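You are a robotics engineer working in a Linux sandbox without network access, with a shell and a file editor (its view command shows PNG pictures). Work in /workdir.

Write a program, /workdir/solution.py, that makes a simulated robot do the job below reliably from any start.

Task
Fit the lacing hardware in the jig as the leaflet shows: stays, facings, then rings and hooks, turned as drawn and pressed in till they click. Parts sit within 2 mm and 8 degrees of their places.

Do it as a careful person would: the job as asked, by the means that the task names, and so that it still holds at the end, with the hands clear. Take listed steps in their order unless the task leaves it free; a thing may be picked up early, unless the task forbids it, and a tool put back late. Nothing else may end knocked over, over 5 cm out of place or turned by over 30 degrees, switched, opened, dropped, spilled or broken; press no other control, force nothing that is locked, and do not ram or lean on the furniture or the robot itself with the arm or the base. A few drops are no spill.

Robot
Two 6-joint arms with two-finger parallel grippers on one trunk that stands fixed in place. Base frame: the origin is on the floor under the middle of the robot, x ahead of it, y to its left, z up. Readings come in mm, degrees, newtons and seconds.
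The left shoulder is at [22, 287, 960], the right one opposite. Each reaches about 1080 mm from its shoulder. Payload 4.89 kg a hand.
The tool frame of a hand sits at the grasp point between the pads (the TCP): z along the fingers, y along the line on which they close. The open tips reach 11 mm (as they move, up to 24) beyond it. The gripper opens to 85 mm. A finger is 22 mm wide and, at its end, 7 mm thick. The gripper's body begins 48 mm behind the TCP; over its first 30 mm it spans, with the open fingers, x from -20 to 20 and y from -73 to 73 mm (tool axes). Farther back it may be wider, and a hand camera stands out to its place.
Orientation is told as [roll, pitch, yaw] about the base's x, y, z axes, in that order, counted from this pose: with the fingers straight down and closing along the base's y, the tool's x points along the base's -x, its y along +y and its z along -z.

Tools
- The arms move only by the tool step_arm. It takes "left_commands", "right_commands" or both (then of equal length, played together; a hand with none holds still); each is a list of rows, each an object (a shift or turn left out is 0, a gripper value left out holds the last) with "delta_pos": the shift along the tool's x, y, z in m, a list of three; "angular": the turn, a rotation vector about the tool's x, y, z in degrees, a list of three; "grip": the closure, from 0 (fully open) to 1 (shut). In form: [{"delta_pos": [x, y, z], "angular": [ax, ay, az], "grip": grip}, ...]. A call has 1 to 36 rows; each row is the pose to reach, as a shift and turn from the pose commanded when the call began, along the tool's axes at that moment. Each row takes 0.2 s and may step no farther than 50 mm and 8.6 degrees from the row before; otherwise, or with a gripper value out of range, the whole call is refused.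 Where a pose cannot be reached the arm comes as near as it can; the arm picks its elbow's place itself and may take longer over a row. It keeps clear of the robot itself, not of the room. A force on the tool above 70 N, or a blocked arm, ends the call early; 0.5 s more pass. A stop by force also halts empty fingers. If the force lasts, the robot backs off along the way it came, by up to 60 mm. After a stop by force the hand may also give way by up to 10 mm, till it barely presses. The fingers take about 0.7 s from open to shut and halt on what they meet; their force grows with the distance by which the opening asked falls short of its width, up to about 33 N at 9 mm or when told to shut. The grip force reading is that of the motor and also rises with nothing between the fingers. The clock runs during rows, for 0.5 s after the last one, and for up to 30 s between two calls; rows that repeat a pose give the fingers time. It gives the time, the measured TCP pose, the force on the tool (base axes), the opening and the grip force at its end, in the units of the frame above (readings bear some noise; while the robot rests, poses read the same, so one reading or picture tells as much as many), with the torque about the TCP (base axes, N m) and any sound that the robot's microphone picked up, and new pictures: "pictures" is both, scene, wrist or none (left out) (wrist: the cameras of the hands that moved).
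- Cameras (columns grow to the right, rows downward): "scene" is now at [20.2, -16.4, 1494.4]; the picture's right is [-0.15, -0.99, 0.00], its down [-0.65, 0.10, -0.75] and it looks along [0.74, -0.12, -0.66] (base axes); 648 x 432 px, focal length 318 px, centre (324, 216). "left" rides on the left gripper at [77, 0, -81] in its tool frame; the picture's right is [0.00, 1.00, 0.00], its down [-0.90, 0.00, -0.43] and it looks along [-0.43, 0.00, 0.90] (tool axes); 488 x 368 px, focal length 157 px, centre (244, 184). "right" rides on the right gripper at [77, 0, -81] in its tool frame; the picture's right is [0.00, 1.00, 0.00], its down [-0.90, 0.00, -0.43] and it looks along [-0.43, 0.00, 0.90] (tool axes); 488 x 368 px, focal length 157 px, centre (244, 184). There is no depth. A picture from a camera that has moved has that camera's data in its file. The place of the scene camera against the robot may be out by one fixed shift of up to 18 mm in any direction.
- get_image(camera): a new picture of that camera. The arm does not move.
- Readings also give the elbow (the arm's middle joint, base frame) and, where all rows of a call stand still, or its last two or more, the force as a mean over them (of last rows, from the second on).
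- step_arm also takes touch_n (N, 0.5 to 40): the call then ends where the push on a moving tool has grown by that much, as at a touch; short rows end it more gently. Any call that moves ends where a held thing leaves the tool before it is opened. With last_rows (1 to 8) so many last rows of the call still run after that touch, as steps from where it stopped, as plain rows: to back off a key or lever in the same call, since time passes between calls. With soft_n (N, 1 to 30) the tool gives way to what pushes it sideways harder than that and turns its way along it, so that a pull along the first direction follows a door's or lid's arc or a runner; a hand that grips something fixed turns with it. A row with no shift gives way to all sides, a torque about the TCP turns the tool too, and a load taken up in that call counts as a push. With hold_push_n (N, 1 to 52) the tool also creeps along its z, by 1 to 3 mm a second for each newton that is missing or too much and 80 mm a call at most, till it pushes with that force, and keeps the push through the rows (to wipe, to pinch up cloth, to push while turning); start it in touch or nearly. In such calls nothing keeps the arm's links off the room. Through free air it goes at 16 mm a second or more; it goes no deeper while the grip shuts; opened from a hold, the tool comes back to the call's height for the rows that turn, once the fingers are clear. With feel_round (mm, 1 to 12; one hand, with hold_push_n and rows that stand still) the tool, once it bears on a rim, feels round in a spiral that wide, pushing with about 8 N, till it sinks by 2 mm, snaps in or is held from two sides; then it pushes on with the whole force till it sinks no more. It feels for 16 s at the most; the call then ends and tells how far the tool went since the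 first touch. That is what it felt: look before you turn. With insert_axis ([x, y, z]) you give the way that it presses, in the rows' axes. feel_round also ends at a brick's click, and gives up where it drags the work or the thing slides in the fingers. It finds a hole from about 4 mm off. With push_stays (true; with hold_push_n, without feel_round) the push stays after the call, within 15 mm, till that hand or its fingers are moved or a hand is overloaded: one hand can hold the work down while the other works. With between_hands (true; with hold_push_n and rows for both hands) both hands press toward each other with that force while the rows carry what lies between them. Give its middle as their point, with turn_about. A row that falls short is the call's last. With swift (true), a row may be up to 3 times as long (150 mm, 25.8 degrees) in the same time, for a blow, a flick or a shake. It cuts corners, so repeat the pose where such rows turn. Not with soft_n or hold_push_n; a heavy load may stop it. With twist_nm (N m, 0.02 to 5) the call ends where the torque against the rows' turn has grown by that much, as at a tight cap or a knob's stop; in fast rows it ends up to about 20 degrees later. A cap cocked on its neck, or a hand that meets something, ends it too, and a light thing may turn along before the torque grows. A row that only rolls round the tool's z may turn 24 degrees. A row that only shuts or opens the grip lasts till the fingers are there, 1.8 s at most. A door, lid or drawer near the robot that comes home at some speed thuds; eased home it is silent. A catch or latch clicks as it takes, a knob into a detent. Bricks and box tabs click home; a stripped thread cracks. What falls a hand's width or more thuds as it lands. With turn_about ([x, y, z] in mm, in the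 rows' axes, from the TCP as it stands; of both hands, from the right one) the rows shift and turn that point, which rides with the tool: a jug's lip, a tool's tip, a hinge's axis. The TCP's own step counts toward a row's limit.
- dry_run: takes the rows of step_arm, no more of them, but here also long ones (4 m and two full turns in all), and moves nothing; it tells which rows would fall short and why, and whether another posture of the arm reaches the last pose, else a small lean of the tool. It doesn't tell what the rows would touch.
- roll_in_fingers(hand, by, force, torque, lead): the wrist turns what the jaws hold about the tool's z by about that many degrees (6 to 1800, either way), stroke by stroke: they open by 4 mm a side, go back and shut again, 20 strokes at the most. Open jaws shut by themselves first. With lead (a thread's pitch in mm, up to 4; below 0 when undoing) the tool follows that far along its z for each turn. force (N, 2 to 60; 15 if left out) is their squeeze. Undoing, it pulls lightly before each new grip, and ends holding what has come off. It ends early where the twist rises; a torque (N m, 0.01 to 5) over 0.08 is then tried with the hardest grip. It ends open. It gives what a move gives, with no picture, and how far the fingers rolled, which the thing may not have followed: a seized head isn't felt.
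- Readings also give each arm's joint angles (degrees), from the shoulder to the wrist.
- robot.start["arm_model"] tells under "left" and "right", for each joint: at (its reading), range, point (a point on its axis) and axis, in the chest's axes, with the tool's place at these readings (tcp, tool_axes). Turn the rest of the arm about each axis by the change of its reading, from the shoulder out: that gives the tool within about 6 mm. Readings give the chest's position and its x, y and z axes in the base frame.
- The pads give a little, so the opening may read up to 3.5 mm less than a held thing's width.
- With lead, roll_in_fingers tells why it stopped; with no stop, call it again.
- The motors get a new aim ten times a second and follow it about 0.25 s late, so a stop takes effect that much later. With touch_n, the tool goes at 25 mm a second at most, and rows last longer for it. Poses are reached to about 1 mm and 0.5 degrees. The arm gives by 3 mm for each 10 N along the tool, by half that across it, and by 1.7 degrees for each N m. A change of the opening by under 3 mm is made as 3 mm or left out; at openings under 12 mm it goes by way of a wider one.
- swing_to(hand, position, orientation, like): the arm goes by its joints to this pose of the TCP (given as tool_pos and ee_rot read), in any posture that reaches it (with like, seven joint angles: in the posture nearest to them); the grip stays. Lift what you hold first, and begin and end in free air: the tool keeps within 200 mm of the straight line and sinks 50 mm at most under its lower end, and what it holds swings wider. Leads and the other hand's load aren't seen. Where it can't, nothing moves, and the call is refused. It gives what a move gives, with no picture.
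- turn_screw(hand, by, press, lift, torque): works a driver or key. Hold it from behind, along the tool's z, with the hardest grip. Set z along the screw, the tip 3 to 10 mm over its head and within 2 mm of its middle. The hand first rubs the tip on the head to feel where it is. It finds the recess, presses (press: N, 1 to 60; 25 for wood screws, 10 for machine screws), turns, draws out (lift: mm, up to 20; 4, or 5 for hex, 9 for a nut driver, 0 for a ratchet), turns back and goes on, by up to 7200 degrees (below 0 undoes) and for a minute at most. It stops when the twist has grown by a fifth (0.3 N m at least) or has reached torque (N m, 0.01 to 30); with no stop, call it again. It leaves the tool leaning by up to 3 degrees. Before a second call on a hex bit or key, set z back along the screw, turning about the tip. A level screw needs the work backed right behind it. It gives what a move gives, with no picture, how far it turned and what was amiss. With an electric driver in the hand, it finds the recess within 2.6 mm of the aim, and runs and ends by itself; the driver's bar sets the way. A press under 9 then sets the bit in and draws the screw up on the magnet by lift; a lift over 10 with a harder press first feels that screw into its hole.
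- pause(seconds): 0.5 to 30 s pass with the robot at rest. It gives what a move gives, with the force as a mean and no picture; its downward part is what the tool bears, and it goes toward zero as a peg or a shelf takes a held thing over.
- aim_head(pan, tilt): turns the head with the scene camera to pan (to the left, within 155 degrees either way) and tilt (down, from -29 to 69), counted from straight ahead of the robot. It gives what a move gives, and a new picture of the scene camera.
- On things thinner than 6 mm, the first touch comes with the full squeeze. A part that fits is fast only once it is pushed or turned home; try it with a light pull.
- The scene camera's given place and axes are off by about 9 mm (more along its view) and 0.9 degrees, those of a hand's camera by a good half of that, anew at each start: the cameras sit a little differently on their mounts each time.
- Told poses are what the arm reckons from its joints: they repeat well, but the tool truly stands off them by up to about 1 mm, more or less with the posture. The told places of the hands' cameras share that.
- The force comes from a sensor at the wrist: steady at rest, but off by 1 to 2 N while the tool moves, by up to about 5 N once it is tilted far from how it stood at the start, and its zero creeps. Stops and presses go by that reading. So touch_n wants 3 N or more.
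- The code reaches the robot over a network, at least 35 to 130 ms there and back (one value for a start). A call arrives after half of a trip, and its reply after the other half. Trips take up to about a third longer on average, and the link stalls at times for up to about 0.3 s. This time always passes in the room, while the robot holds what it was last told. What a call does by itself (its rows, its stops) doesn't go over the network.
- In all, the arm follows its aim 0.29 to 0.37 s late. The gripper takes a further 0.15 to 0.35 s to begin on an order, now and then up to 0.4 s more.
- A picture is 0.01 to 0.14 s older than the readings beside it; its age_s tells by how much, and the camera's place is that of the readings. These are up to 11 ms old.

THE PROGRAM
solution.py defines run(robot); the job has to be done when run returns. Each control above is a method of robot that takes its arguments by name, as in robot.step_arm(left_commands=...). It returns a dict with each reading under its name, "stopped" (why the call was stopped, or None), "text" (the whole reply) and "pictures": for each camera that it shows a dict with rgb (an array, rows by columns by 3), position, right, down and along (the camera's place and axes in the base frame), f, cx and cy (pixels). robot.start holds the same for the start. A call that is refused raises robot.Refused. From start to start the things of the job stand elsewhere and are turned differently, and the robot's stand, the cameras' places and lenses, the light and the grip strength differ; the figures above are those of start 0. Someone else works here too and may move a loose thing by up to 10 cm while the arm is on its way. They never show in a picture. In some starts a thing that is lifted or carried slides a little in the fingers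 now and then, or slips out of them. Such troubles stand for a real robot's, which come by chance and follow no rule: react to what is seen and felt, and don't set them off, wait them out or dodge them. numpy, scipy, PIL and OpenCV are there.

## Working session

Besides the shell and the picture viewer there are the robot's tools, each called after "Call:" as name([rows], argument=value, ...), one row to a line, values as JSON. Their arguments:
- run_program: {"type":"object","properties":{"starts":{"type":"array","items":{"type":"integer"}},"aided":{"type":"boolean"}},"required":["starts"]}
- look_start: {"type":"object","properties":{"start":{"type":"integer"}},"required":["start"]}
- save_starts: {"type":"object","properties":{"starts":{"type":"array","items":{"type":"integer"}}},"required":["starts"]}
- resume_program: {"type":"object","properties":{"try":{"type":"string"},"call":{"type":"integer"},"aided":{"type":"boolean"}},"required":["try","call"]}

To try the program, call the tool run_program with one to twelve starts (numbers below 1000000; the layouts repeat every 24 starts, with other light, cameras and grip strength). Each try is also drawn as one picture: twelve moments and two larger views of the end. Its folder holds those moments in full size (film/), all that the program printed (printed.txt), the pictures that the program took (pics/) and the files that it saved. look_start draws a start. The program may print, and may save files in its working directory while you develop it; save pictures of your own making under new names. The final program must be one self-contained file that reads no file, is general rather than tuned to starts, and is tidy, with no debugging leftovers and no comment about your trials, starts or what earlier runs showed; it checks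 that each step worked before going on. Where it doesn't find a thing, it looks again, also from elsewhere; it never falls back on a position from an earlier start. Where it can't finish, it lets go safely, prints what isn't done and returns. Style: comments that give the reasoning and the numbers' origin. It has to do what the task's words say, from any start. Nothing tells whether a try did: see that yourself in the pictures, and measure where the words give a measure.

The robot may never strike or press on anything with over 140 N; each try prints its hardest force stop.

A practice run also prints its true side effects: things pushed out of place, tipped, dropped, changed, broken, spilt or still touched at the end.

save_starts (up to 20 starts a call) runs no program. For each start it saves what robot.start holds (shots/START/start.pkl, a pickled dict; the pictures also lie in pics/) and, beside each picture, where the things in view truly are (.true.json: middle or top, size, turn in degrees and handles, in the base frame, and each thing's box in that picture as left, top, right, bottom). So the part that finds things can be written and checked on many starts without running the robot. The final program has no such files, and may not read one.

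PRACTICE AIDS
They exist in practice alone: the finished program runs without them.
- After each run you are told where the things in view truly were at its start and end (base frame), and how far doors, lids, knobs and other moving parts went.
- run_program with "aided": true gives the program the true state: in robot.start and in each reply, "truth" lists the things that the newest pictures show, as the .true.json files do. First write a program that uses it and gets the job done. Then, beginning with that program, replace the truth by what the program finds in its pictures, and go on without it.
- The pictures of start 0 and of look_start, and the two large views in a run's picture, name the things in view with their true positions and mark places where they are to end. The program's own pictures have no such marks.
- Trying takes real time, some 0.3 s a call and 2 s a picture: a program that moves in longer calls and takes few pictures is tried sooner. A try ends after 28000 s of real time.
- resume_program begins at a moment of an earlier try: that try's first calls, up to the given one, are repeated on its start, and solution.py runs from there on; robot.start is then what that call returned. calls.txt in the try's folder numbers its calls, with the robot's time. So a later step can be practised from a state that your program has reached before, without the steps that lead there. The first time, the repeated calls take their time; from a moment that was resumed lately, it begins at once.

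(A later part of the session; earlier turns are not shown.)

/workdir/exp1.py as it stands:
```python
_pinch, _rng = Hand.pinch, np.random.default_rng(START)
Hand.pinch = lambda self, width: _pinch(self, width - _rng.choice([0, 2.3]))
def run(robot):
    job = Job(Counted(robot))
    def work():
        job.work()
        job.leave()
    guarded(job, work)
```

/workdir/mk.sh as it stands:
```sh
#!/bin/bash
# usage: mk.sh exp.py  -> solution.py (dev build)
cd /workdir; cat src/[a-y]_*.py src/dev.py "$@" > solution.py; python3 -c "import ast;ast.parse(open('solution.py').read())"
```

```bash
cd /workdir && cat src/e_plan.py
```

```text
# ------------------------------------------------------------------ choosing grasps
# Costs are rough odds against success, on the scale of one for each degree by which
# a pin still leans when it is let go.

YAWS = np.arange(0, 360, 15)
SKIM = .2  # the least gap between a fingertip and what is below it


class Table:
    """Columns of equal length; indexing picks rows."""

    def __init__(self, **columns):
        self.__dict__ = columns

    def __getitem__(self, rows):
        return Table(**{name: column[rows] for name, column in vars(self).items()})

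    def __len__(self):
        return len(self.cost)

    @staticmethod
    def join(tables):
        return Table(**{name: np.concatenate([vars(table)[name] for table in tables]) for name in vars(tables[0])})

    def best(self, count=None):
        return self[np.argsort(self.cost)[:count]]


def top_edges(low, high):
    corners = np.array([(low[0], low[1]), (high[0], low[1]), high[:2], (low[0], high[1]), low[:2]])
    points = np.vstack([np.linspace(a, b, int(norm(b - a) / 2)) for a, b in zip(corners, corners[1:])])
    return np.c_[points, np.full(len(points), high[2])]


def finger_gap(tools, width, opening, solids, others):
    """How near the fingers come to walls and to other things, open or shut; below 0 if they hit."""
    boxes = finger_boxes(opening)
    boxes[:, 1, 2] += tip_reach(width) - tip_reach(opening)
    points = carry(tools, finger_sweep(width, opening))
    gap, low_end, high_end = np.full(len(tools), 9.), points.min(1) - 9, points.max(1) + 9

    def miss(near, cloud, margin):
        near = near & (gap > 0)
        cloud = cloud[box_gap(cloud, [(low_end[near].min(0), high_end[near].max(0))]) < 0] if near.any() else []
        if len(cloud):
            gap[near] = np.minimum(gap[near], box_gap(carry(inv(tools[near]), cloud), boxes).min(1) - margin)

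    for low, high in solids:  # to skim a top is harmless, so only points below it count
        near = ((low_end < high) & (high_end > low)).all(1) & (low_end[:, 2] + 9 < high[2]) & (gap > 0)
        aside = box_gap(points[near, :, :2], [(low[:2], high[:2])])
        gap[near] = np.minimum(gap[near], np.where(points[near, :, 2] < high[2], aside, 9).min(1))
        miss(near, top_edges(low, high), 0)
    for other in others:
        cloud = other.points[::3]
        miss(((low_end < cloud.max(0)) & (high_end > cloud.min(0))).all(1), cloud, .7)
    return gap


def hand_fits(hand, tools, opening, others):
    """Whether the arm reaches some poses and the way in and out, and has room there for all but the fingers."""
    solids = np.concatenate([SOLIDS] + [[other.box] for other in others])
    outside = shift(10 * Z) @ tools @ shift(-22 * Z)
    fits = hand.reaches(tools) & hand.reaches(outside, 6)
    for poses in (tools, outside):
        fits[fits] = hand.spare(poses[fits], hand_balls(opening), 5, solids) > 0
    return fits


def lowest_finger(tools, width):
    """Height of the fingers' lowest corner, for tools that close along a level line."""
    return tools[..., 2, 3] + tip_reach(width) * tools[..., 2, 2] - 11 * abs(tools[..., 2, 0])


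def on_jig(part):
    return surface(part.middle) >= JIG_FLOOR


LOOSE_GRIP = 3


def grips(part, kinds):
    """Lines to close along: kind, axis, width, the two points that the pads touch, and a cost.

    The first kinds are the shape's sure grips. LOOSE_GRIP is any level line, to get a part out of a corner.
    """
    for kind, (axis, touched, cost) in enumerate(part.shape.grips):
        if kind in kinds:
            touched = np.array(touched)
            yield kind, part.pose[:3, :3] @ axis, np.ptp(touched @ axis), carry(part.pose, touched), cost
    if LOOSE_GRIP in kinds:
        points = part.points
        for axis in heading(np.r_[np.arange(0, 180, 15), bearing(part.pose[:3, :3].T)]):
            along = points @ axis
            touched = np.array([points[along < along.min() + .6].mean(0), points[along > along.max() - .6].mean(0)])
            # A grip whose two points do not face each other twists the part as it shuts.
            # So does one that meets a point too near the ground to get hold of.
            low = np.maximum(surface(touched) + 2.2 - touched[:, 2], 0)
            cost = 12 + part.shape.grips[-1][2] + .7 * angle(touched[1] - touched[0], axis) + 8 * low.sum()
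            yield LOOSE_GRIP, axis, np.ptp(along), touched + low[:, None] * Z, cost


def holds(hand, part, others, kinds):
    """The free grasps of a part."""
    tables, grounds = [], [FACING_TOP] * int(on_jig(part))
    for kind, axis, width, touched, cost in grips(part, kinds):
        if abs(axis[2]) > .65:
            continue
        down = unit(axis * axis[2] - Z)
        frame = rigid(np.stack([np.cross(axis, down), axis, down], 1), touched.mean(0))
        pitch, flip, aside = grid(np.arange(-60, 61, 15 if kind == LOOSE_GRIP else 7.5), (0, 180), np.linspace(-8.4, 8.4, 7)).T
        tools = (frame @ turn(pitch[:, None] * Y) @ turn(flip[:, None] * Z)
                 @ shift(aside[:, None] * X - tip_reach(width) * Z))
        # The plates are thin, so besides some set depths come those at which the tips just skim what is below.
        lowest = carry(tools, finger_sweep(width, width + 8))[..., 2].min(1)
        skims = [(lowest - ground - SKIM) / -tools[:, 2, 2] for ground in set(surface(touched)) | set(grounds)]
        depths = np.array(skims + [np.full(len(tools), depth) for depth in (1.6, 2.6, 4.2, 7.5)])
        tools = (tools @ shift(depths[..., None] * Z))[depths < 11]
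        local = carry(inv(tools), touched)
        cover = np.minimum(11 - abs(local[..., 0]), tip_reach(width) - local[..., 2]).min(1)
        same = np.ones(len(tools))
        table = Table(tool=tools, width=width * same, kind=kind * same,
                      cost=cost + hand.job.whim() + 25 / np.maximum(cover, .1) + .1 * angle(tools[:, :3, 2], -Z))
        table = table[(cover > .7) & (lowest_finger(tools, width) > 0)]
        # Where the part is wider than the grip, as a ring is at its loop, the pads must stay clear of it.
        wider = part.points[abs((part.points - touched.mean(0)) @ axis) > width / 2 + .6]
        if len(wider):
            x, _, z = np.moveaxis(carry(inv(table.tool), wider), -1, 0)
            table = table[np.maximum(abs(x) - 11, z - tip_reach(width)).min(1) > 1]
        table = table[hand_fits(hand, table.tool, width + 8, others)]
        for play in (8, 4.5) if len(table) else ():
            gap = finger_gap(table.tool, width, width + play, hand.job.solids, others)
            tables.append(table[gap > .5])
            tables[-1].opening = tables[-1].width + play
            tables[-1].cost += 12 / gap[gap > .5] + 40 / play
    if not tables:
        return []
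    grasps = Table.join(tables)
    for failed in hand.job.failures:  # after a miss, try something else
        grasps.cost += 25 * ((norm(grasps.tool[:, :3, 3] - failed[:3, 3], axis=1) < 12)
                             & (abs(grasps.tool[:, :3, 1] @ failed[:3, 1]) > .95))
    return grasps


def fittings(hand, part, others, seat):
    """The grasps from above of a standing part that also suit a seat in the jig, the best first."""
    tables = []
    for kind in (0, 1):
        grasps = holds(hand, part, others, [kind])
        if not len(grasps):
            continue
        width = grasps.width[0]
        grasps.goal = seat @ inv(part.pose) @ grasps.tool
        grasps.lean = angle(grasps.goal[:, :3, 2], -Z)
        grasps.cost += grasps.lean + abs(carry(inv(grasps.goal), seat[:3, 3])[:, 0])
        grasps = grasps[(grasps.lean < 35) & (lowest_finger(grasps.goal, width) > seat[2, 3] - .3)]
        grasps = grasps[hand_fits(hand, grasps.goal, 36, others)]
        if len(grasps):
            tables.append(grasps[finger_gap(grasps.goal, width, width + 5, [], others) > .3])
    return Table.join(tables).best() if tables else []


def plan_fitting(hand, part, others, seat):
    grasps = fittings(hand, part, others, seat)
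    return grasps[0] if len(grasps) else None


def stand_costs(hands, seat, fitted):
    """For each hole of the tray and each of YAWS: how much dearer than at best it is to fit a part from there."""
    stands = shift(TRAY_HOLES)[:, None, None] @ turn(YAWS[:, None, None] * Z) @ inv(seat.pose)
    costs = np.full((len(TRAY_HOLES), len(YAWS)), 200.)
    for hand in hands:
        grasps = fittings(hand, seat, fitted, seat.pose)
        if len(grasps):
            grasps = grasps[:150]
            costs = np.minimum(costs, np.where(hand.reaches(stands @ grasps.tool, -4), grasps.cost, 200).min(2))
    costs = np.max([np.roll(costs, step, 1) for step in (-1, 0, 1)], 0)  # a part turns a little as it drops in
    return np.minimum(costs - costs.min(), 50)


def plan_move(hand, part, others, kinds, place_costs):
    """The best grasp and place on the tray to bring a part nearer to standing in a hole, or None.

    A grasp can only turn a part about the line that it closes along. If that brings the pin within
    50 degrees of plumb it is aimed at a hole; else the part is laid down, to be grasped anew.
    """
    grasps, free = holds(hand, part, others, kinds), np.flatnonzero(np.isfinite(place_costs[:, 0]))
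    if not len(grasps) or not len(free):
        return None
    # First the hand's pitch at the tray, with the hole at the origin.
    pitches = np.arange(-80, 81, 5)
    ways = grasps.best(1200)
    ways = ways[np.repeat(np.arange(len(ways)), len(pitches))]
    ways.pitch = np.resize(pitches, len(ways))
    tools = turn(ways.pitch[:, None] * Y) @ DOWN
    poses = tools @ inv(ways.tool) @ part.pose
    ways.lean = angle(poses[:, :3, 2], Z)
    head = part.shape.sparse[part.shape.sparse[:, 2] > 0][::8]
    tip = carry(poses, (1.2 - PIN) * Z) - 1.2 * Z
    fingers = lowest_finger(tools, ways.width)
    body = (poses[:, 2, :3] @ head.T).min(1) + poses[:, 2, 3]
    ways.sink = np.minimum(fingers, body) - tip[:, 2]  # how deep the pin may go
    ways.aimed = (ways.lean < 50) & (ways.sink > 2.2)
    drop = np.maximum(np.minimum(body, tip[:, 2]) - fingers, 0)
    # A part that is let go with its pin above the level by more than 7 degrees falls on its back.
    laying = 75 + 2 * drop + .3 * np.maximum(ways.lean - 60, 0) + 1.2 * np.maximum(ways.lean - 97, 0)
    ways.cost += .05 * abs(ways.pitch) + np.where(ways.aimed, ways.lean + 40 / np.maximum(ways.sink, 1), laying)
    spot = np.where(ways.aimed[:, None], tip, carry(poses, part.shape.middle))
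    spot[:, 2] = np.minimum(np.minimum(fingers, body), np.where(ways.aimed, np.inf, tip[:, 2]))
    ways.goal = shift(-spot) @ tools
    # Then the hole and the side that the hand comes from, for the best way at each pitch.
    ways = Table.join([ways[ways.pitch == pitch].best(1) for pitch in pitches])
    ways.cost += hand.job.whim(len(ways))
    hole, yaw = grid(free, YAWS).T
    count = len(ways)
    ways = ways[np.repeat(np.arange(count), len(hole))]
    ways.hole = np.tile(hole, count).astype(int)
    ways.goal = shift(TRAY_HOLES[ways.hole]) @ turn(np.tile(yaw, count)[:, None] * Z) @ ways.goal
    ways.pose = ways.goal @ inv(ways.tool) @ part.pose
    rolls = posture(hand.mirror, hand.board @ np.stack([ways.tool, ways.goal]))[3]
    yaw = np.rint(bearing(ways.pose[:, :3, 0]) / 15).astype(int) % len(YAWS)
    borders = (abs(TRAY_HOLES[:, :2] - TRAY_HOLES[:, :2].mean(0)) > 40).sum(1)[ways.hole]
    # A part that is laid down may roll, and is best grasped again if its top faces the free side, the robot's.
    ways.cost += .02 * abs(rolls[0] - rolls[1]) + np.where(
        ways.aimed, place_costs[ways.hole, yaw] + (1 + ways.lean / 12) * borders,
        .2 * place_costs[ways.hole].min(1) + 6 * borders + 4 * ways.pose[:, 0, 2])
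    ways = ways.best()
    for start in range(0, len(ways), 800):
        some = ways[start:start + 800]
        some = some[hand_fits(hand, some.goal, 36, others)]
        for k in range(len(some)):
            way = some[k]
            if (box_gap(carry(way.pose, part.shape.sparse), [other.box for other in others]).min() > 8
                    and finger_gap(way.goal[None], way.width, way.width + 7, [], others)[0] > 3):
                return way
    return None


def plan_push(hand, part, others):
    """For a part that no grasp gets: the stroke of the shut fingers that shoves it to the most room, or None."""
    points, tips = part.points, finger_sweep(0, 0)
    tips = tips[tips[:, 2] > tip_reach(0) - 6]
    walls = [box for box in hand.job.solids if box[1, 2] > points[:, 2].min() + 2] + [other.box for other in others]
    compass, spin, lean, side, aside = grid(YAWS, range(0, 360, 90), (0, 20, 40), range(0, 360, 90), (0, -8, 8)).T
    ways = heading(compass)
    tools = turn(lean[:, None] * heading(side)) @ turn((compass + spin)[:, None] * Z) @ DOWN @ shift(-Z * tip_reach(0))
    behind = dot(carry(tools, tips), ways[:, None]).max(1) - (ways @ (points - part.middle).T).min(1) + 2
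    tools = shift(part.middle - behind[:, None] * ways + aside[:, None] * np.cross(Z, ways)) @ tools
    passed = np.hstack([carry(shift(far * ways) @ tools, tips) for far in (0, 9, 18)])
    rise = (surface(passed) - passed[..., 2]).max(1) + .7
    tools = shift(rise[:, None] * Z) @ tools
    overlap = points[:, 2].max() - passed[..., 2].min(1) - rise
    moved = points[::6] + np.array([6, 16])[:, None, None, None] * ways[:, None]
    room = np.minimum(box_gap(moved, walls), moved[..., 0] - BENCH_EDGE - 12).min(-1).clip(None, 10).sum(0)
    cost = lean / 3 + abs(aside) + 60 / np.maximum(overlap, .1) - 3 * room + hand.job.whim(len(tools))
    ways = Table(tool=tools, goal=shift(18 * ways) @ tools, cost=cost)[overlap > 2]
    ways = ways[hand_fits(hand, ways.tool, 0, others) & hand_fits(hand, ways.goal, 0, others)]
    if len(ways):
        ways = ways[(finger_gap(ways.tool, 0, 0, hand.job.solids, others + [part]) > .3)
                    & (finger_gap(ways.goal, 0, 0, hand.job.solids, hand.job.fitted) > .3)]
    for failed in hand.job.failures:
        ways.cost += 25 * (norm(ways.tool[:, :3, 3] - failed[:3, 3], axis=1) < 8)
    return ways.best()[0] if len(ways) else None


def plan_strip(hand, strip, others):
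    """The best grasp across a strip, with the pose to lay it down in: its seat, or else the rack; or None.

    In the jig the fingers must come between the two rims. They hold best toward TOE, where the strip
    hardly tapers, and the camera should look along it. The tips go 3.8 mm deep if they can: with less
    than 3 they tend to press the strip out, and with more the jig's floor stops them too early.
    """
    tables = []
    for y in np.arange(-76, 81, 12):
        ends = np.array([strip.edges_at(y + step) for step in (-11, 11)])
        along, width = ends[1].mean(0) - ends[0].mean(0), norm(ends[0, 0] - ends[0, 1])
        pitch, flip, depth, way = grid(np.arange(-35, 36, 5), (0, 180), (3.8, 2.9, 2.3, 1.8), range(3)).T
        # The rack has room under the strip, so there the hand may lean a little to reach farther.
        rack, lean = way > 0, 7 * (way == 2)
        tools = turn(Z * (bearing(along) + flip)[:, None]) @ turn(pitch[:, None] * Y) @ DOWN
        tools = shift(-Z * (lowest_finger(tools, width) + depth + width / 2 * np.radians(lean))[:, None]
                      - tip_reach(width) * tools[:, :3, 2] * (1, 1, 0)) @ tools
        tools = shift(ends.mean((0, 1))) @ turn(-lean[:, None] * unit(along)) @ tools
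        same, pose = np.ones(len(tools)), np.where(rack[:, None, None], strip.relay, strip.seat)
        table = Table(tool=strip.pose @ tools, goal=pose @ tools, pose=pose, width=width * same,
                      opening=(width + 10) * same,
                      cost=abs(y - 44) / 2 + pitch ** 2 / 25 + flip / 2 + 40 * (3.8 - depth) ** 2 + 120 * rack + lean)
        table = table[norm(pose[:, :3, 3] - strip.pose[:3, 3], axis=1) > 5 * rack - 1]
        table = table[hand_fits(hand, table.tool, width + 10, []) & hand_fits(hand, table.goal, width + 10, [])]
        if len(table):
            gap = np.minimum(finger_gap(table.tool, width, width + 10, hand.job.solids, others),
                             finger_gap(shift(2.2 * Z) @ table.goal, width, width + 10, hand.job.solids, []))
            table.cost += 20 / np.maximum(gap, .1)
            tables.append(table[gap > .5])
    ways = Table.join(tables) if tables else []
    for failed in hand.job.failures if tables else ():
        ways.cost += 15 * (norm(ways.tool[:, :3, 3] - failed[:3, 3], axis=1) < 10)
    return ways.best()[0] if len(ways) else None
```

```bash
cd /workdir && sed -i '1,2d' exp1.py && cat exp1.py && ./mk.sh exp1.py && df -h /workdir | tail -1 && du -sh runs
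```

```text
def run(robot):
    job = Job(Counted(robot))
    def work():
        job.work()
        job.leave()
    guarded(job, work)
/dev/vda        252G  6.0G   76G   8% /
4.5G	runs
```

Call:
run_program(starts=[48,49,50,52,53,54,55,56,57,59], aided=true)

```text
start 48: the program ran to its end; ended at 3137 s after 915 calls; force stops 0; side effects: none; picture: runs/032_start48/film.png
truly, at the start (base frame, mm): white backing stay middle [698.0, 121.0, 777.0], turned -90.0 degrees; leather facing middle [649.0, 121.0, 777.0], turned -90.0 degrees; white backing stay middle [766.0, 121.0, 777.0], turned 90.0 degrees; leather facing middle [815.0, 121.0, 777.0], turned 90.0 degrees; brass lace ring middle [634.0, -164.0, 768.0], turned -49.0 degrees; brass lace ring middle [764.0, -425.0, 768.0], turned -25.0 degrees; brass lace ring middle [845.0, -272.0, 765.0], turned 27.0 degrees; brass lace ring middle [621.0, -444.0, 765.0], turned 170.0 degrees; brass lace ring middle [712.0, -321.0, 778.0], turned -90.0 degrees; brass lace ring middle [695.0, -455.0, 768.0], turned -80.0 degrees; silver speed hook middle [626.0, -364.0, 767.0], turned 152.0 degrees; silver speed hook middle [625.0, -322.0, 767.0], turned 174.0 degrees; silver speed hook middle [827.0, -95.0, 774.0], turned -95.0 degrees; silver speed hook middle [751.0, -393.0, 779.0], turned -90.0 degrees; silver speed hook middle [632.0, -55.0, 774.0], turned 96.0 degrees; black locking hook middle [802.0, -420.0, 775.0], turned 178.0 degrees
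truly, at the end (base frame, mm): white backing stay middle [690.0, -121.0, 785.0], turned -90.0 degrees; leather facing middle [690.0, -121.0, 788.0], turned -90.0 degrees; white backing stay middle [775.0, -121.0, 785.0], turned 90.0 degrees; leather facing middle [775.0, -121.0, 788.0], turned 90.0 degrees; brass lace ring middle [708.0, -108.0, 789.0], turned -90.0 degrees; brass lace ring middle [708.0, -36.0, 789.0], turned -90.0 degrees; brass lace ring middle [757.0, -84.0, 789.0], turned 91.0 degrees; brass lace ring middle [708.0, -84.0, 789.0], turned -91.0 degrees; brass lace ring middle [757.0, -60.0, 789.0], turned 90.0 degrees; brass lace ring middle [757.0, -36.0, 789.0], turned 90.0 degrees; brass lace ring middle [757.0, -108.0, 789.0], turned 90.0 degrees; brass lace ring middle [708.0, -60.0, 789.0], turned -90.0 degrees; silver speed hook middle [772.0, -204.0, 790.0], turned 90.0 degrees; silver speed hook middle [700.0, -156.0, 790.0], turned -90.0 degrees; silver speed hook middle [768.0, -180.0, 790.0], turned 89.0 degrees; silver speed hook middle [765.0, -156.0, 790.0], turned 90.0 degrees
truly, parts that move: detector switch slides from 0 (shut) to 16 (open) mm: 0 at the start, 0 to 0 on the way, 0 at the end; boot tongue turns from 0 (shut) to 75 (open) degrees: -0 at the start, -0 to -0 on the way, -0 at the end; count key slides from 0 (shut) to 6 (open) mm: -0 at the start, -0 to -0 on the way, -0 at the end; zero key slides from 0 (shut) to 6 (open) mm: -0 at the start, -0 to -0 on the way, -0 at the end; boot tongue turns from 0 (shut) to 75 (open) degrees: -0 at the start, -0 to -0 on the way, -0 at the end; boot tongue turns from 0 (shut) to 75 (open) degrees: -0 at the start, -0 to -0 on the way, -0 at the end; boot tongue turns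 from 0 (shut) to 75 (open) degrees: -0 at the start, -0 to -0 on the way, -0 at the end; boot tongue turns from 0 (shut) to 67 (open) degrees: -0 at the start, -0 to -0 on the way, -0 at the end
END fitted 15 laid 4 sim 3137 real 4402 cpu 542 mem 281

start 49: the program ran to its end; ended at 3389 s after 1076 calls; force stops 0; side effects: none; picture: runs/032_start49/film.png
truly, at the start (base frame, mm): white backing stay middle [798.0, 271.0, 777.0], turned -90.0 degrees; leather facing middle [749.0, 271.0, 777.0], turned -90.0 degrees; white backing stay middle [866.0, 271.0, 777.0], turned 90.0 degrees; leather facing middle [915.0, 271.0, 777.0], turned 90.0 degrees; brass lace ring middle [869.0, -114.0, 778.0], turned -177.0 degrees; brass lace ring middle [812.0, -268.0, 776.0], turned 32.0 degrees; brass lace ring middle [767.0, -243.0, 778.0], turned -90.0 degrees; brass lace ring middle [812.0, -135.0, 778.0], turned -90.0 degrees; brass lace ring middle [711.0, 14.0, 765.0], turned 111.0 degrees; brass lace ring middle [950.0, -237.0, 765.0], turned -10.0 degrees; brass lace ring middle [955.0, -191.0, 765.0], turned -54.0 degrees; silver speed hook middle [721.0, -69.0, 766.0], turned -47.0 degrees; silver speed hook middle [712.0, -255.0, 768.0], turned -159.0 degrees; silver speed hook middle [920.0, -288.0, 769.0], turned -85.0 degrees; silver speed hook middle [735.0, -312.0, 766.0], turned -84.0 degrees; black locking hook middle [710.0, 61.0, 768.0], turned 178.0 degrees
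truly, at the end (base frame, mm): leather facing middle [791.0, 29.0, 788.0], turned -90.0 degrees; leather facing middle [877.0, 29.0, 788.0], turned 90.0 degrees; silver speed hook middle [866.0, -6.0, 790.0], turned 90.0 degrees; silver speed hook middle [869.0, -30.0, 790.0], turned 91.0 degrees; black locking hook middle [865.0, 18.0, 791.0], turned 90.0 degrees; black locking hook middle [803.0, 18.0, 791.0], turned -90.0 degrees
truly, parts that move: zero key slides from 0 (shut) to 6 (open) mm: -0 at the start, -0 to -0 on the way, -0 at the end; boot tongue turns from 0 (shut) to 75 (open) degrees: -0 at the start, -0 to -0 on the way, -0 at the end; detector switch slides from 0 (shut) to 16 (open) mm: 0 at the start, 0 to 0 on the way, 0 at the end; count key slides from 0 (shut) to 6 (open) mm: -0 at the start, -0 to -0 on the way, -0 at the end; boot tongue turns from 0 (shut) to 75 (open) degrees: -0 at the start, -0 to -0 on the way, -0 at the end; boot tongue turns from 0 (shut) to 73 (open) degrees: -0 at the start, -0 to -0 on the way, -0 at the end; boot tongue turns from 0 (shut) to 75 (open) degrees: -0 at the start, -0 to -0 on the way, -0 at the end
END fitted 16 laid 4 sim 3389 real 4386 cpu 337 mem 281

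start 50: the program ran to its end; ended at 2364 s after 744 calls; force stops 0; side effects: none; picture: runs/032_start50/film.png
truly, at the start (base frame, mm): white backing stay middle [648.0, 321.0, 777.0], turned -90.0 degrees; leather facing middle [599.0, 321.0, 777.0], turned -90.0 degrees; white backing stay middle [716.0, 321.0, 777.0], turned 90.0 degrees; leather facing middle [765.0, 321.0, 777.0], turned 90.0 degrees; brass lace ring middle [561.0, -100.0, 768.0], turned -57.0 degrees; brass lace ring middle [621.0, -236.0, 765.0], turned 54.0 degrees; brass lace ring middle [617.0, -157.0, 778.0], turned -90.0 degrees; brass lace ring middle [617.0, -193.0, 778.0], turned -90.0 degrees; brass lace ring middle [662.0, -85.0, 778.0], turned -90.0 degrees; brass lace ring middle [697.0, -243.0, 765.0], turned 97.0 degrees; brass lace ring middle [662.0, -157.0, 778.0], turned -90.0 degrees; brass lace ring middle [662.0, -193.0, 778.0], turned -90.0 degrees; silver speed hook middle [791.0, 65.0, 770.0], turned -126.0 degrees; silver speed hook middle [700.0, -121.0, 779.0], turned -90.0 degrees; silver speed hook middle [793.0, 19.0, 769.0], turned -25.0 degrees; silver speed hook middle [570.0, -161.0, 766.0], turned 83.0 degrees
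truly, at the end (base frame, mm): leather facing middle [640.0, 79.0, 788.0], turned -90.0 degrees; leather facing middle [725.0, 79.0, 788.0], turned 90.0 degrees; brass lace ring middle [658.0, 92.0, 789.0], turned -89.0 degrees; brass lace ring middle [658.0, 116.0, 789.0], turned -90.0 degrees; brass lace ring middle [658.0, 140.0, 789.0], turned -90.0 degrees; brass lace ring middle [708.0, 116.0, 789.0], turned 91.0 degrees; brass lace ring middle [708.0, 140.0, 789.0], turned 91.0 degrees; brass lace ring middle [707.0, 92.0, 789.0], turned 89.0 degrees; brass lace ring middle [708.0, 164.0, 789.0], turned 90.0 degrees; brass lace ring middle [658.0, 164.0, 789.0], turned -90.0 degrees; silver speed hook middle [644.0, -4.0, 790.0], turned -92.0 degrees; silver speed hook middle [648.0, 20.0, 790.0], turned -90.0 degrees; black locking hook middle [652.0, 68.0, 791.0], turned -90.0 degrees; black locking hook middle [714.0, 68.0, 791.0], turned 90.0 degrees; leaflet middle [680.0, 663.0, 893.0], turned -90.0 degrees
truly, parts that move: count key slides from 0 (shut) to 6 (open) mm: -0 at the start, -0 to -0 on the way, -0 at the end; boot tongue turns from 0 (shut) to 75 (open) degrees: -0 at the start, -0 to -0 on the way, -0 at the end; zero key slides from 0 (shut) to 6 (open) mm: -0 at the start, -0 to -0 on the way, -0 at the end; boot tongue turns from 0 (shut) to 75 (open) degrees: -0 at the start, -0 to -0 on the way, -0 at the end; boot tongue turns from 0 (shut) to 73 (open) degrees: -0 at the start, -0 to -0 on the way, -0 at the end
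END fitted 16 laid 4 sim 2364 real 3381 cpu 266 mem 278

start 52: the program ran to its end; ended at 2416 s after 801 calls; force stops 0; side effects: none; picture: runs/032_start52/film.png
truly, at the start (base frame, mm): white backing stay middle [698.0, 221.0, 777.0], turned -90.0 degrees; leather facing middle [649.0, 221.0, 777.0], turned -90.0 degrees; white backing stay middle [766.0, 221.0, 777.0], turned 90.0 degrees; leather facing middle [815.0, 221.0, 777.0], turned 90.0 degrees; brass lace ring middle [851.0, -278.0, 768.0], turned 133.0 degrees; brass lace ring middle [619.0, -58.0, 765.0], turned -58.0 degrees; brass lace ring middle [667.0, -293.0, 778.0], turned -90.0 degrees; brass lace ring middle [712.0, -185.0, 778.0], turned -90.0 degrees; brass lace ring middle [607.0, -216.0, 765.0], turned 101.0 degrees; brass lace ring middle [819.0, -326.0, 768.0], turned 7.0 degrees; silver speed hook middle [751.0, -185.0, 779.0], turned -90.0 degrees; silver speed hook middle [746.0, -343.0, 767.0], turned -112.0 degrees; silver speed hook middle [608.0, -292.0, 766.0], turned -128.0 degrees; silver speed hook middle [688.0, -330.0, 768.0], turned -93.0 degrees; silver speed hook middle [638.0, -155.0, 774.0], turned 68.0 degrees; black locking hook middle [604.0, -13.0, 767.0], turned 109.0 degrees
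truly, at the end (base frame, mm): leather facing middle [690.0, -21.0, 788.0], turned -90.0 degrees; leather facing middle [775.0, -21.0, 788.0], turned 90.0 degrees; brass lace ring middle [757.0, -8.0, 789.0], turned 89.0 degrees; brass lace ring middle [709.0, 16.0, 789.0], turned -90.0 degrees; brass lace ring middle [709.0, 64.0, 789.0], turned -89.0 degrees; brass lace ring middle [757.0, 64.0, 789.0], turned 90.0 degrees; brass lace ring middle [708.0, -8.0, 789.0], turned -93.0 degrees; brass lace ring middle [757.0, 40.0, 789.0], turned 90.0 degrees; silver speed hook middle [765.0, -56.0, 790.0], turned 90.0 degrees; silver speed hook middle [693.0, -104.0, 790.0], turned -90.0 degrees; silver speed hook middle [767.0, -80.0, 790.0], turned 90.0 degrees; silver speed hook middle [700.0, -56.0, 790.0], turned -90.0 degrees; black locking hook middle [702.0, -32.0, 791.0], turned -90.0 degrees; black locking hook middle [764.0, -32.0, 791.0], turned 90.0 degrees; leaflet middle [735.0, 567.0, 893.0], turned -92.0 degrees
truly, parts that move: count key slides from 0 (shut) to 6 (open) mm: -0 at the start, -0 to -0 on the way, -0 at the end; zero key slides from 0 (shut) to 6 (open) mm: -0 at the start, -0 to -0 on the way, -0 at the end; boot tongue turns from 0 (shut) to 75 (open) degrees: -0 at the start, -0 to -0 on the way, -0 at the end; boot tongue turns from 0 (shut) to 73 (open) degrees: -0 at the start, -0 to -0 on the way, -0 at the end; boot tongue turns from 0 (shut) to 75 (open) degrees: -0 at the start, -0 to -0 on the way, -0 at the end; detector switch slides from 0 (shut) to 16 (open) mm: 0 at the start, 0 to 0 on the way, 0 at the end
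END fitted 16 laid 4 sim 2416 real 3443 cpu 221 mem 273

start 53: the program ran to its end; ended at 2224 s after 710 calls; force stops 0; side effects: none; picture: runs/032_start53/film.png
truly, at the start (base frame, mm): white backing stay middle [698.0, 171.0, 777.0], turned -90.0 degrees; leather facing middle [649.0, 171.0, 777.0], turned -90.0 degrees; white backing stay middle [766.0, 171.0, 777.0], turned 90.0 degrees; leather facing middle [815.0, 171.0, 777.0], turned 90.0 degrees; brass lace ring middle [625.0, -70.0, 765.0], turned -41.0 degrees; brass lace ring middle [618.0, -369.0, 765.0], turned -164.0 degrees; brass lace ring middle [608.0, -230.0, 768.0], turned -4.0 degrees; brass lace ring middle [667.0, -343.0, 778.0], turned -90.0 degrees; brass lace ring middle [620.0, -283.0, 764.0], turned 10.0 degrees; brass lace ring middle [660.0, -406.0, 768.0], turned -87.0 degrees; silver speed hook middle [795.0, -235.0, 779.0], turned -90.0 degrees; black locking hook middle [622.0, -139.0, 767.0], turned -159.0 degrees; black locking hook middle [744.0, -385.0, 769.0], turned -164.0 degrees; setting jig middle [732.0, -70.0, 778.0], turned -90.0 degrees; hardware kit board middle [732.0, -45.0, 769.0], turned -90.0 degrees
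truly, at the end (base frame, mm): leather facing middle [690.0, -71.0, 788.0], turned -90.0 degrees; leather facing middle [775.0, -71.0, 788.0], turned 90.0 degrees; brass lace ring middle [708.0, -58.0, 789.0], turned -91.0 degrees; silver speed hook middle [697.0, -130.0, 790.0], turned -90.0 degrees; black locking hook middle [702.0, -82.0, 791.0], turned -90.0 degrees; leaflet middle [730.0, 520.0, 893.0], turned -90.0 degrees
truly, parts that move: boot tongue turns from 0 (shut) to 75 (open) degrees: -0 at the start, -0 to -0 on the way, -0 at the end; detector switch slides from 0 (shut) to 16 (open) mm: 0 at the start, 0 to 0 on the way, 0 at the end; zero key slides from 0 (shut) to 6 (open) mm: -0 at the start, -0 to -0 on the way, -0 at the end; count key slides from 0 (shut) to 6 (open) mm: -0 at the start, -0 to -0 on the way, -0 at the end; boot tongue turns from 0 (shut) to 75 (open) degrees: -0 at the start, -0 to -0 on the way, -0 at the end; boot tongue turns from 0 (shut) to 75 (open) degrees: -0 at the start, -0 to -0 on the way, -0 at the end; boot tongue turns from 0 (shut) to 73 (open) degrees: -0 at the start, -0 to -0 on the way, -0 at the end
END fitted 16 laid 4 sim 2224 real 3204 cpu 223 mem 283

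start 54: the program ran to its end; ended at 2857 s after 908 calls; force stops 0; side effects: none; picture: runs/032_start54/film.png
truly, at the start (base frame, mm): white backing stay middle [748.0, 321.0, 777.0], turned -90.0 degrees; leather facing middle [699.0, 321.0, 777.0], turned -90.0 degrees; white backing stay middle [816.0, 321.0, 777.0], turned 90.0 degrees; leather facing middle [865.0, 321.0, 777.0], turned 90.0 degrees; brass lace ring middle [717.0, -85.0, 778.0], turned -90.0 degrees; brass lace ring middle [675.0, -178.0, 767.0], turned -70.0 degrees; brass lace ring middle [671.0, 94.0, 765.0], turned -1.0 degrees; brass lace ring middle [767.0, -244.0, 764.0], turned 168.0 degrees; brass lace ring middle [833.0, -239.0, 769.0], turned -76.0 degrees; brass lace ring middle [658.0, -35.0, 765.0], turned 174.0 degrees; brass lace ring middle [762.0, -193.0, 778.0], turned -90.0 degrees; silver speed hook middle [797.0, -56.0, 774.0], turned -78.0 degrees; silver speed hook middle [676.0, -113.0, 770.0], turned -102.0 degrees; silver speed hook middle [755.0, -121.0, 779.0], turned 83.0 degrees; silver speed hook middle [855.0, -302.0, 766.0], turned -68.0 degrees; black locking hook middle [899.0, -48.0, 768.0], turned 7.0 degrees
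truly, at the end (base frame, mm): leather facing middle [741.0, 79.0, 788.0], turned -90.0 degrees; white backing stay middle [826.0, 79.0, 785.0], turned 90.0 degrees; leather facing middle [826.0, 79.0, 788.0], turned 90.0 degrees; brass lace ring middle [808.0, 164.0, 789.0], turned 90.0 degrees; brass lace ring middle [759.0, 140.0, 789.0], turned -90.0 degrees; brass lace ring middle [759.0, 116.0, 789.0], turned -90.0 degrees; brass lace ring middle [808.0, 116.0, 789.0], turned 91.0 degrees; brass lace ring middle [808.0, 140.0, 789.0], turned 90.0 degrees; brass lace ring middle [759.0, 92.0, 789.0], turned -89.0 degrees; brass lace ring middle [808.0, 92.0, 789.0], turned 90.0 degrees; brass lace ring middle [759.0, 164.0, 789.0], turned -90.0 degrees; silver speed hook middle [818.0, 20.0, 790.0], turned 89.0 degrees; silver speed hook middle [751.0, 44.0, 790.0], turned -89.0 degrees; silver speed hook middle [744.0, -4.0, 790.0], turned -91.0 degrees; silver speed hook middle [815.0, 44.0, 790.0], turned 90.0 degrees; silver speed hook middle [748.0, 20.0, 790.0], turned -90.0 degrees
truly, parts that move: boot tongue turns from 0 (shut) to 75 (open) degrees: -0 at the start, -0 to -0 on the way, -0 at the end; detector switch slides from 0 (shut) to 16 (open) mm: 0 at the start, 0 to 0 on the way, 0 at the end; zero key slides from 0 (shut) to 6 (open) mm: -0 at the start, -0 to -0 on the way, -0 at the end; count key slides from 0 (shut) to 6 (open) mm: -0 at the start, -0 to -0 on the way, -0 at the end; boot tongue turns from 0 (shut) to 75 (open) degrees: -0 at the start, -0 to -0 on the way, -0 at the end; boot tongue turns from 0 (shut) to 73 (open) degrees: -0 at the start, -0 to -0 on the way, -0 at the end; boot tongue turns from 0 (shut) to 75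 (open) degrees: -0 at the start, -0 to -0 on the way, -0 at the end; boot tongue turns from 0 (shut) to 67 (open) degrees: -0 at the start, -0 to -0 on the way, -0 at the end
END fitted 16 laid 4 sim 2857 real 3800 cpu 279 mem 278

start 55: the program ran to its end; ended at 3202 s after 748 calls; force stops 0; side effects: none; picture: runs/032_start55/film.png
truly, at the start (base frame, mm): white backing stay middle [698.0, 221.0, 777.0], turned -90.0 degrees; leather facing middle [649.0, 221.0, 777.0], turned -90.0 degrees; white backing stay middle [766.0, 221.0, 777.0], turned 90.0 degrees; leather facing middle [815.0, 221.0, 777.0], turned 90.0 degrees; brass lace ring middle [612.0, -242.0, 768.0], turned 7.0 degrees; brass lace ring middle [624.0, -86.0, 765.0], turned -128.0 degrees; brass lace ring middle [667.0, -257.0, 778.0], turned -90.0 degrees; brass lace ring middle [667.0, -293.0, 778.0], turned -90.0 degrees; brass lace ring middle [712.0, -185.0, 778.0], turned -90.0 degrees; brass lace ring middle [712.0, -257.0, 778.0], turned -90.0 degrees; brass lace ring middle [712.0, -293.0, 778.0], turned -90.0 degrees; silver speed hook middle [623.0, -315.0, 769.0], turned 156.0 degrees; silver speed hook middle [640.0, 40.0, 774.0], turned 9.0 degrees; black locking hook middle [635.0, -31.0, 775.0], turned 77.0 degrees; black locking hook middle [690.0, -334.0, 770.0], turned -99.0 degrees; setting jig middle [732.0, -20.0, 778.0], turned -90.0 degrees
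truly, at the end (base frame, mm): leather facing middle [690.0, -21.0, 788.0], turned -90.0 degrees; white backing stay middle [774.0, -21.0, 785.0], turned 90.0 degrees; leather facing middle [774.0, -21.0, 788.0], turned 90.0 degrees; brass lace ring middle [667.0, -293.0, 778.0], turned -90.0 degrees; brass lace ring middle [756.0, 64.0, 789.0], turned 91.0 degrees; brass lace ring middle [850.0, -25.0, 765.0], turned 30.0 degrees; brass lace ring middle [712.0, -257.0, 778.0], turned -90.0 degrees; brass lace ring middle [712.0, -293.0, 778.0], turned -90.0 degrees; silver speed hook middle [843.0, -140.0, 766.0], turned -180.0 degrees; silver speed hook middle [783.0, -331.0, 767.0], turned -65.0 degrees; silver speed hook middle [846.0, 31.0, 766.0], turned -123.0 degrees; black locking hook middle [690.0, -334.0, 770.0], turned -99.0 degrees; count key middle [960.0, -235.0, 816.0], slid to -0.0 (shut 0.0, open 6.0); boot upper middle [871.0, -604.0, 827.0], turned -2.0 degrees; boot tongue middle [873.0, -605.0, 869.0], turned to -0.0 degrees (shut 0.0, open 75.0); hardware kit board middle [732.0, 5.0, 769.0], turned -90.0 degrees
truly, parts that move: zero key slides from 0 (shut) to 6 (open) mm: -0 at the start, -0 to -0 on the way, -0 at the end; count key slides from 0 (shut) to 6 (open) mm: -0 at the start, -0 to -0 on the way, -0 at the end; boot tongue turns from 0 (shut) to 75 (open) degrees: -0 at the start, -0 to -0 on the way, -0 at the end; detector switch slides from 0 (shut) to 16 (open) mm: 0 at the start, 0 to 0 on the way, 0 at the end
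END fitted 1 laid 4 sim 3202 real 3828 cpu 1061 mem 282

start 56: the program ran to its end; ended at 2801 s after 885 calls; force stops 0; side effects: none; picture: runs/032_start56/film.png
truly, at the start (base frame, mm): white backing stay middle [798.0, 321.0, 777.0], turned -90.0 degrees; leather facing middle [749.0, 321.0, 777.0], turned -90.0 degrees; white backing stay middle [866.0, 321.0, 777.0], turned 90.0 degrees; leather facing middle [915.0, 321.0, 777.0], turned 90.0 degrees; brass lace ring middle [771.0, -59.0, 773.0], turned -114.0 degrees; brass lace ring middle [767.0, -121.0, 778.0], turned -90.0 degrees; brass lace ring middle [719.0, -181.0, 765.0], turned -22.0 degrees; brass lace ring middle [759.0, -229.0, 768.0], turned 10.0 degrees; brass lace ring middle [717.0, -67.0, 765.0], turned 82.0 degrees; brass lace ring middle [863.0, -227.0, 768.0], turned 0.0 degrees; brass lace ring middle [812.0, -157.0, 778.0], turned -90.0 degrees; silver speed hook middle [818.0, -283.0, 766.0], turned -84.0 degrees; setting jig middle [832.0, 80.0, 778.0], turned -90.0 degrees; hardware kit board middle [832.0, 105.0, 769.0], turned -90.0 degrees
truly, at the end (base frame, mm): leather facing middle [790.0, 79.0, 788.0], turned -90.0 degrees; leather facing middle [875.0, 79.0, 788.0], turned 90.0 degrees
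truly, parts that move: boot tongue turns from 0 (shut) to 75 (open) degrees: -0 at the start, -0 to -0 on the way, -0 at the end; zero key slides from 0 (shut) to 6 (open) mm: -0 at the start, -0 to -0 on the way, -0 at the end; count key slides from 0 (shut) to 6 (open) mm: -0 at the start, -0 to -0 on the way, -0 at the end; boot tongue turns from 0 (shut) to 75 (open) degrees: -0 at the start, -0 to -0 on the way, -0 at the end; boot tongue turns from 0 (shut) to 75 (open) degrees: -0 at the start, -0 to -0 on the way, -0 at the end; boot tongue turns from 0 (shut) to 73 (open) degrees: -0 at the start, -0 to -0 on the way, -0 at the end; detector switch slides from 0 (shut) to 16 (open) mm: 0 at the start, 0 to 0 on the way, 0 at the end
END fitted 16 laid 4 sim 2801 real 3911 cpu 293 mem 283

start 57: the program ran to its end; ended at 2448 s after 786 calls; force stops 0; side effects: none; picture: runs/032_start57/film.png
truly, at the start (base frame, mm): white backing stay middle [798.0, 121.0, 777.0], turned -90.0 degrees; leather facing middle [749.0, 121.0, 777.0], turned -90.0 degrees; white backing stay middle [866.0, 121.0, 777.0], turned 90.0 degrees; leather facing middle [915.0, 121.0, 777.0], turned 90.0 degrees; brass lace ring middle [741.0, -434.0, 764.0], turned 83.0 degrees; brass lace ring middle [767.0, -393.0, 778.0], turned -90.0 degrees; brass lace ring middle [713.0, -204.0, 769.0], turned 142.0 degrees; brass lace ring middle [871.0, -260.0, 773.0], turned 109.0 degrees; brass lace ring middle [812.0, -357.0, 778.0], turned -90.0 degrees; brass lace ring middle [877.0, -443.0, 768.0], turned -130.0 degrees; silver speed hook middle [718.0, -362.0, 767.0], turned -92.0 degrees; silver speed hook middle [799.0, -441.0, 767.0], turned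 -66.0 degrees; black locking hook middle [710.0, -298.0, 767.0], turned 13.0 degrees
truly, at the end (base frame, mm): leather facing middle [790.0, -121.0, 788.0], turned -90.0 degrees; white backing stay middle [875.0, -121.0, 785.0], turned 90.0 degrees; leather facing middle [875.0, -121.0, 788.0], turned 90.0 degrees; brass lace ring middle [808.0, -84.0, 789.0], turned -90.0 degrees; brass lace ring middle [808.0, -108.0, 789.0], turned -88.0 degrees; silver speed hook middle [797.0, -180.0, 790.0], turned -89.0 degrees; silver speed hook middle [800.0, -156.0, 790.0], turned -90.0 degrees; black locking hook middle [801.0, -132.0, 791.0], turned -90.0 degrees
truly, parts that move: boot tongue turns from 0 (shut) to 75 (open) degrees: -0 at the start, -0 to -0 on the way, -0 at the end; detector switch slides from 0 (shut) to 16 (open) mm: 0 at the start, 0 to 0 on the way, 0 at the end; zero key slides from 0 (shut) to 6 (open) mm: -0 at the start, -0 to -0 on the way, -0 at the end; count key slides from 0 (shut) to 6 (open) mm: -0 at the start, -0 to -0 on the way, -0 at the end; boot tongue turns from 0 (shut) to 75 (open) degrees: -0 at the start, -0 to -0 on the way, -0 at the end; boot tongue turns from 0 (shut) to 75 (open) degrees: -0 at the start, -0 to -0 on the way, -0 at the end; boot tongue turns from 0 (shut) to 73 (open) degrees: -0 at the start, -0 to -0 on the way, -0 at the end; boot tongue turns from 0 (shut) to 73 (open) degrees: -0 at the start, -0 to -0 on the way, -0 at the end
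END fitted 16 laid 4 sim 2448 real 3500 cpu 269 mem 281

start 59: the program ran to its end; ended at 2535 s after 821 calls; force stops 0; side effects: none; picture: runs/032_start59/film.png
truly, at the start (base frame, mm): white backing stay middle [698.0, 271.0, 777.0], turned -90.0 degrees; leather facing middle [649.0, 271.0, 777.0], turned -90.0 degrees; white backing stay middle [766.0, 271.0, 777.0], turned 90.0 degrees; leather facing middle [815.0, 271.0, 777.0], turned 90.0 degrees; brass lace ring middle [609.0, 41.0, 768.0], turned -159.0 degrees; brass lace ring middle [861.0, -271.0, 768.0], turned -175.0 degrees; brass lace ring middle [656.0, -297.0, 768.0], turned 171.0 degrees; brass lace ring middle [633.0, -19.0, 768.0], turned -47.0 degrees; brass lace ring middle [828.0, -3.0, 768.0], turned 117.0 degrees; brass lace ring middle [844.0, -93.0, 765.0], turned 66.0 degrees; brass lace ring middle [617.0, -98.0, 765.0], turned -127.0 degrees; brass lace ring middle [624.0, -171.0, 767.0], turned -74.0 degrees; silver speed hook middle [823.0, -52.0, 774.0], turned -167.0 degrees; silver speed hook middle [784.0, -279.0, 768.0], turned -89.0 degrees; silver speed hook middle [852.0, -165.0, 766.0], turned 61.0 degrees; silver speed hook middle [659.0, -103.0, 775.0], turned -71.0 degrees
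truly, at the end (base frame, mm): leather facing middle [689.0, 29.0, 788.0], turned -90.0 degrees; leather facing middle [775.0, 29.0, 788.0], turned 90.0 degrees; brass lace ring middle [707.0, 42.0, 789.0], turned -90.0 degrees; brass lace ring middle [707.0, 66.0, 789.0], turned -90.0 degrees; brass lace ring middle [757.0, 114.0, 789.0], turned 91.0 degrees; brass lace ring middle [707.0, 114.0, 789.0], turned -90.0 degrees; brass lace ring middle [707.0, 90.0, 789.0], turned -90.0 degrees; black locking hook middle [701.0, 18.0, 791.0], turned -90.0 degrees; leaflet middle [730.0, 620.0, 893.0], turned -90.0 degrees
truly, parts that move: detector switch slides from 0 (shut) to 16 (open) mm: 0 at the start, 0 to 0 on the way, 0 at the end; boot tongue turns from 0 (shut) to 75 (open) degrees: -0 at the start, -0 to -0 on the way, -0 at the end; zero key slides from 0 (shut) to 6 (open) mm: -0 at the start, -0 to -0 on the way, -0 at the end; boot tongue turns from 0 (shut) to 75 (open) degrees: -0 at the start, -0 to -0 on the way, -0 at the end; boot tongue turns from 0 (shut) to 75 (open) degrees: -0 at the start, -0 to -0 on the way, -0 at the end; count key slides from 0 (shut) to 6 (open) mm: -0 at the start, -0 to -0 on the way, -0 at the end; boot tongue turns from 0 (shut) to 73 (open) degrees: -0 at the start, -0 to -0 on the way, -0 at the end
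END fitted 16 laid 4 sim 2535 real 3692 cpu 268 mem 272
```

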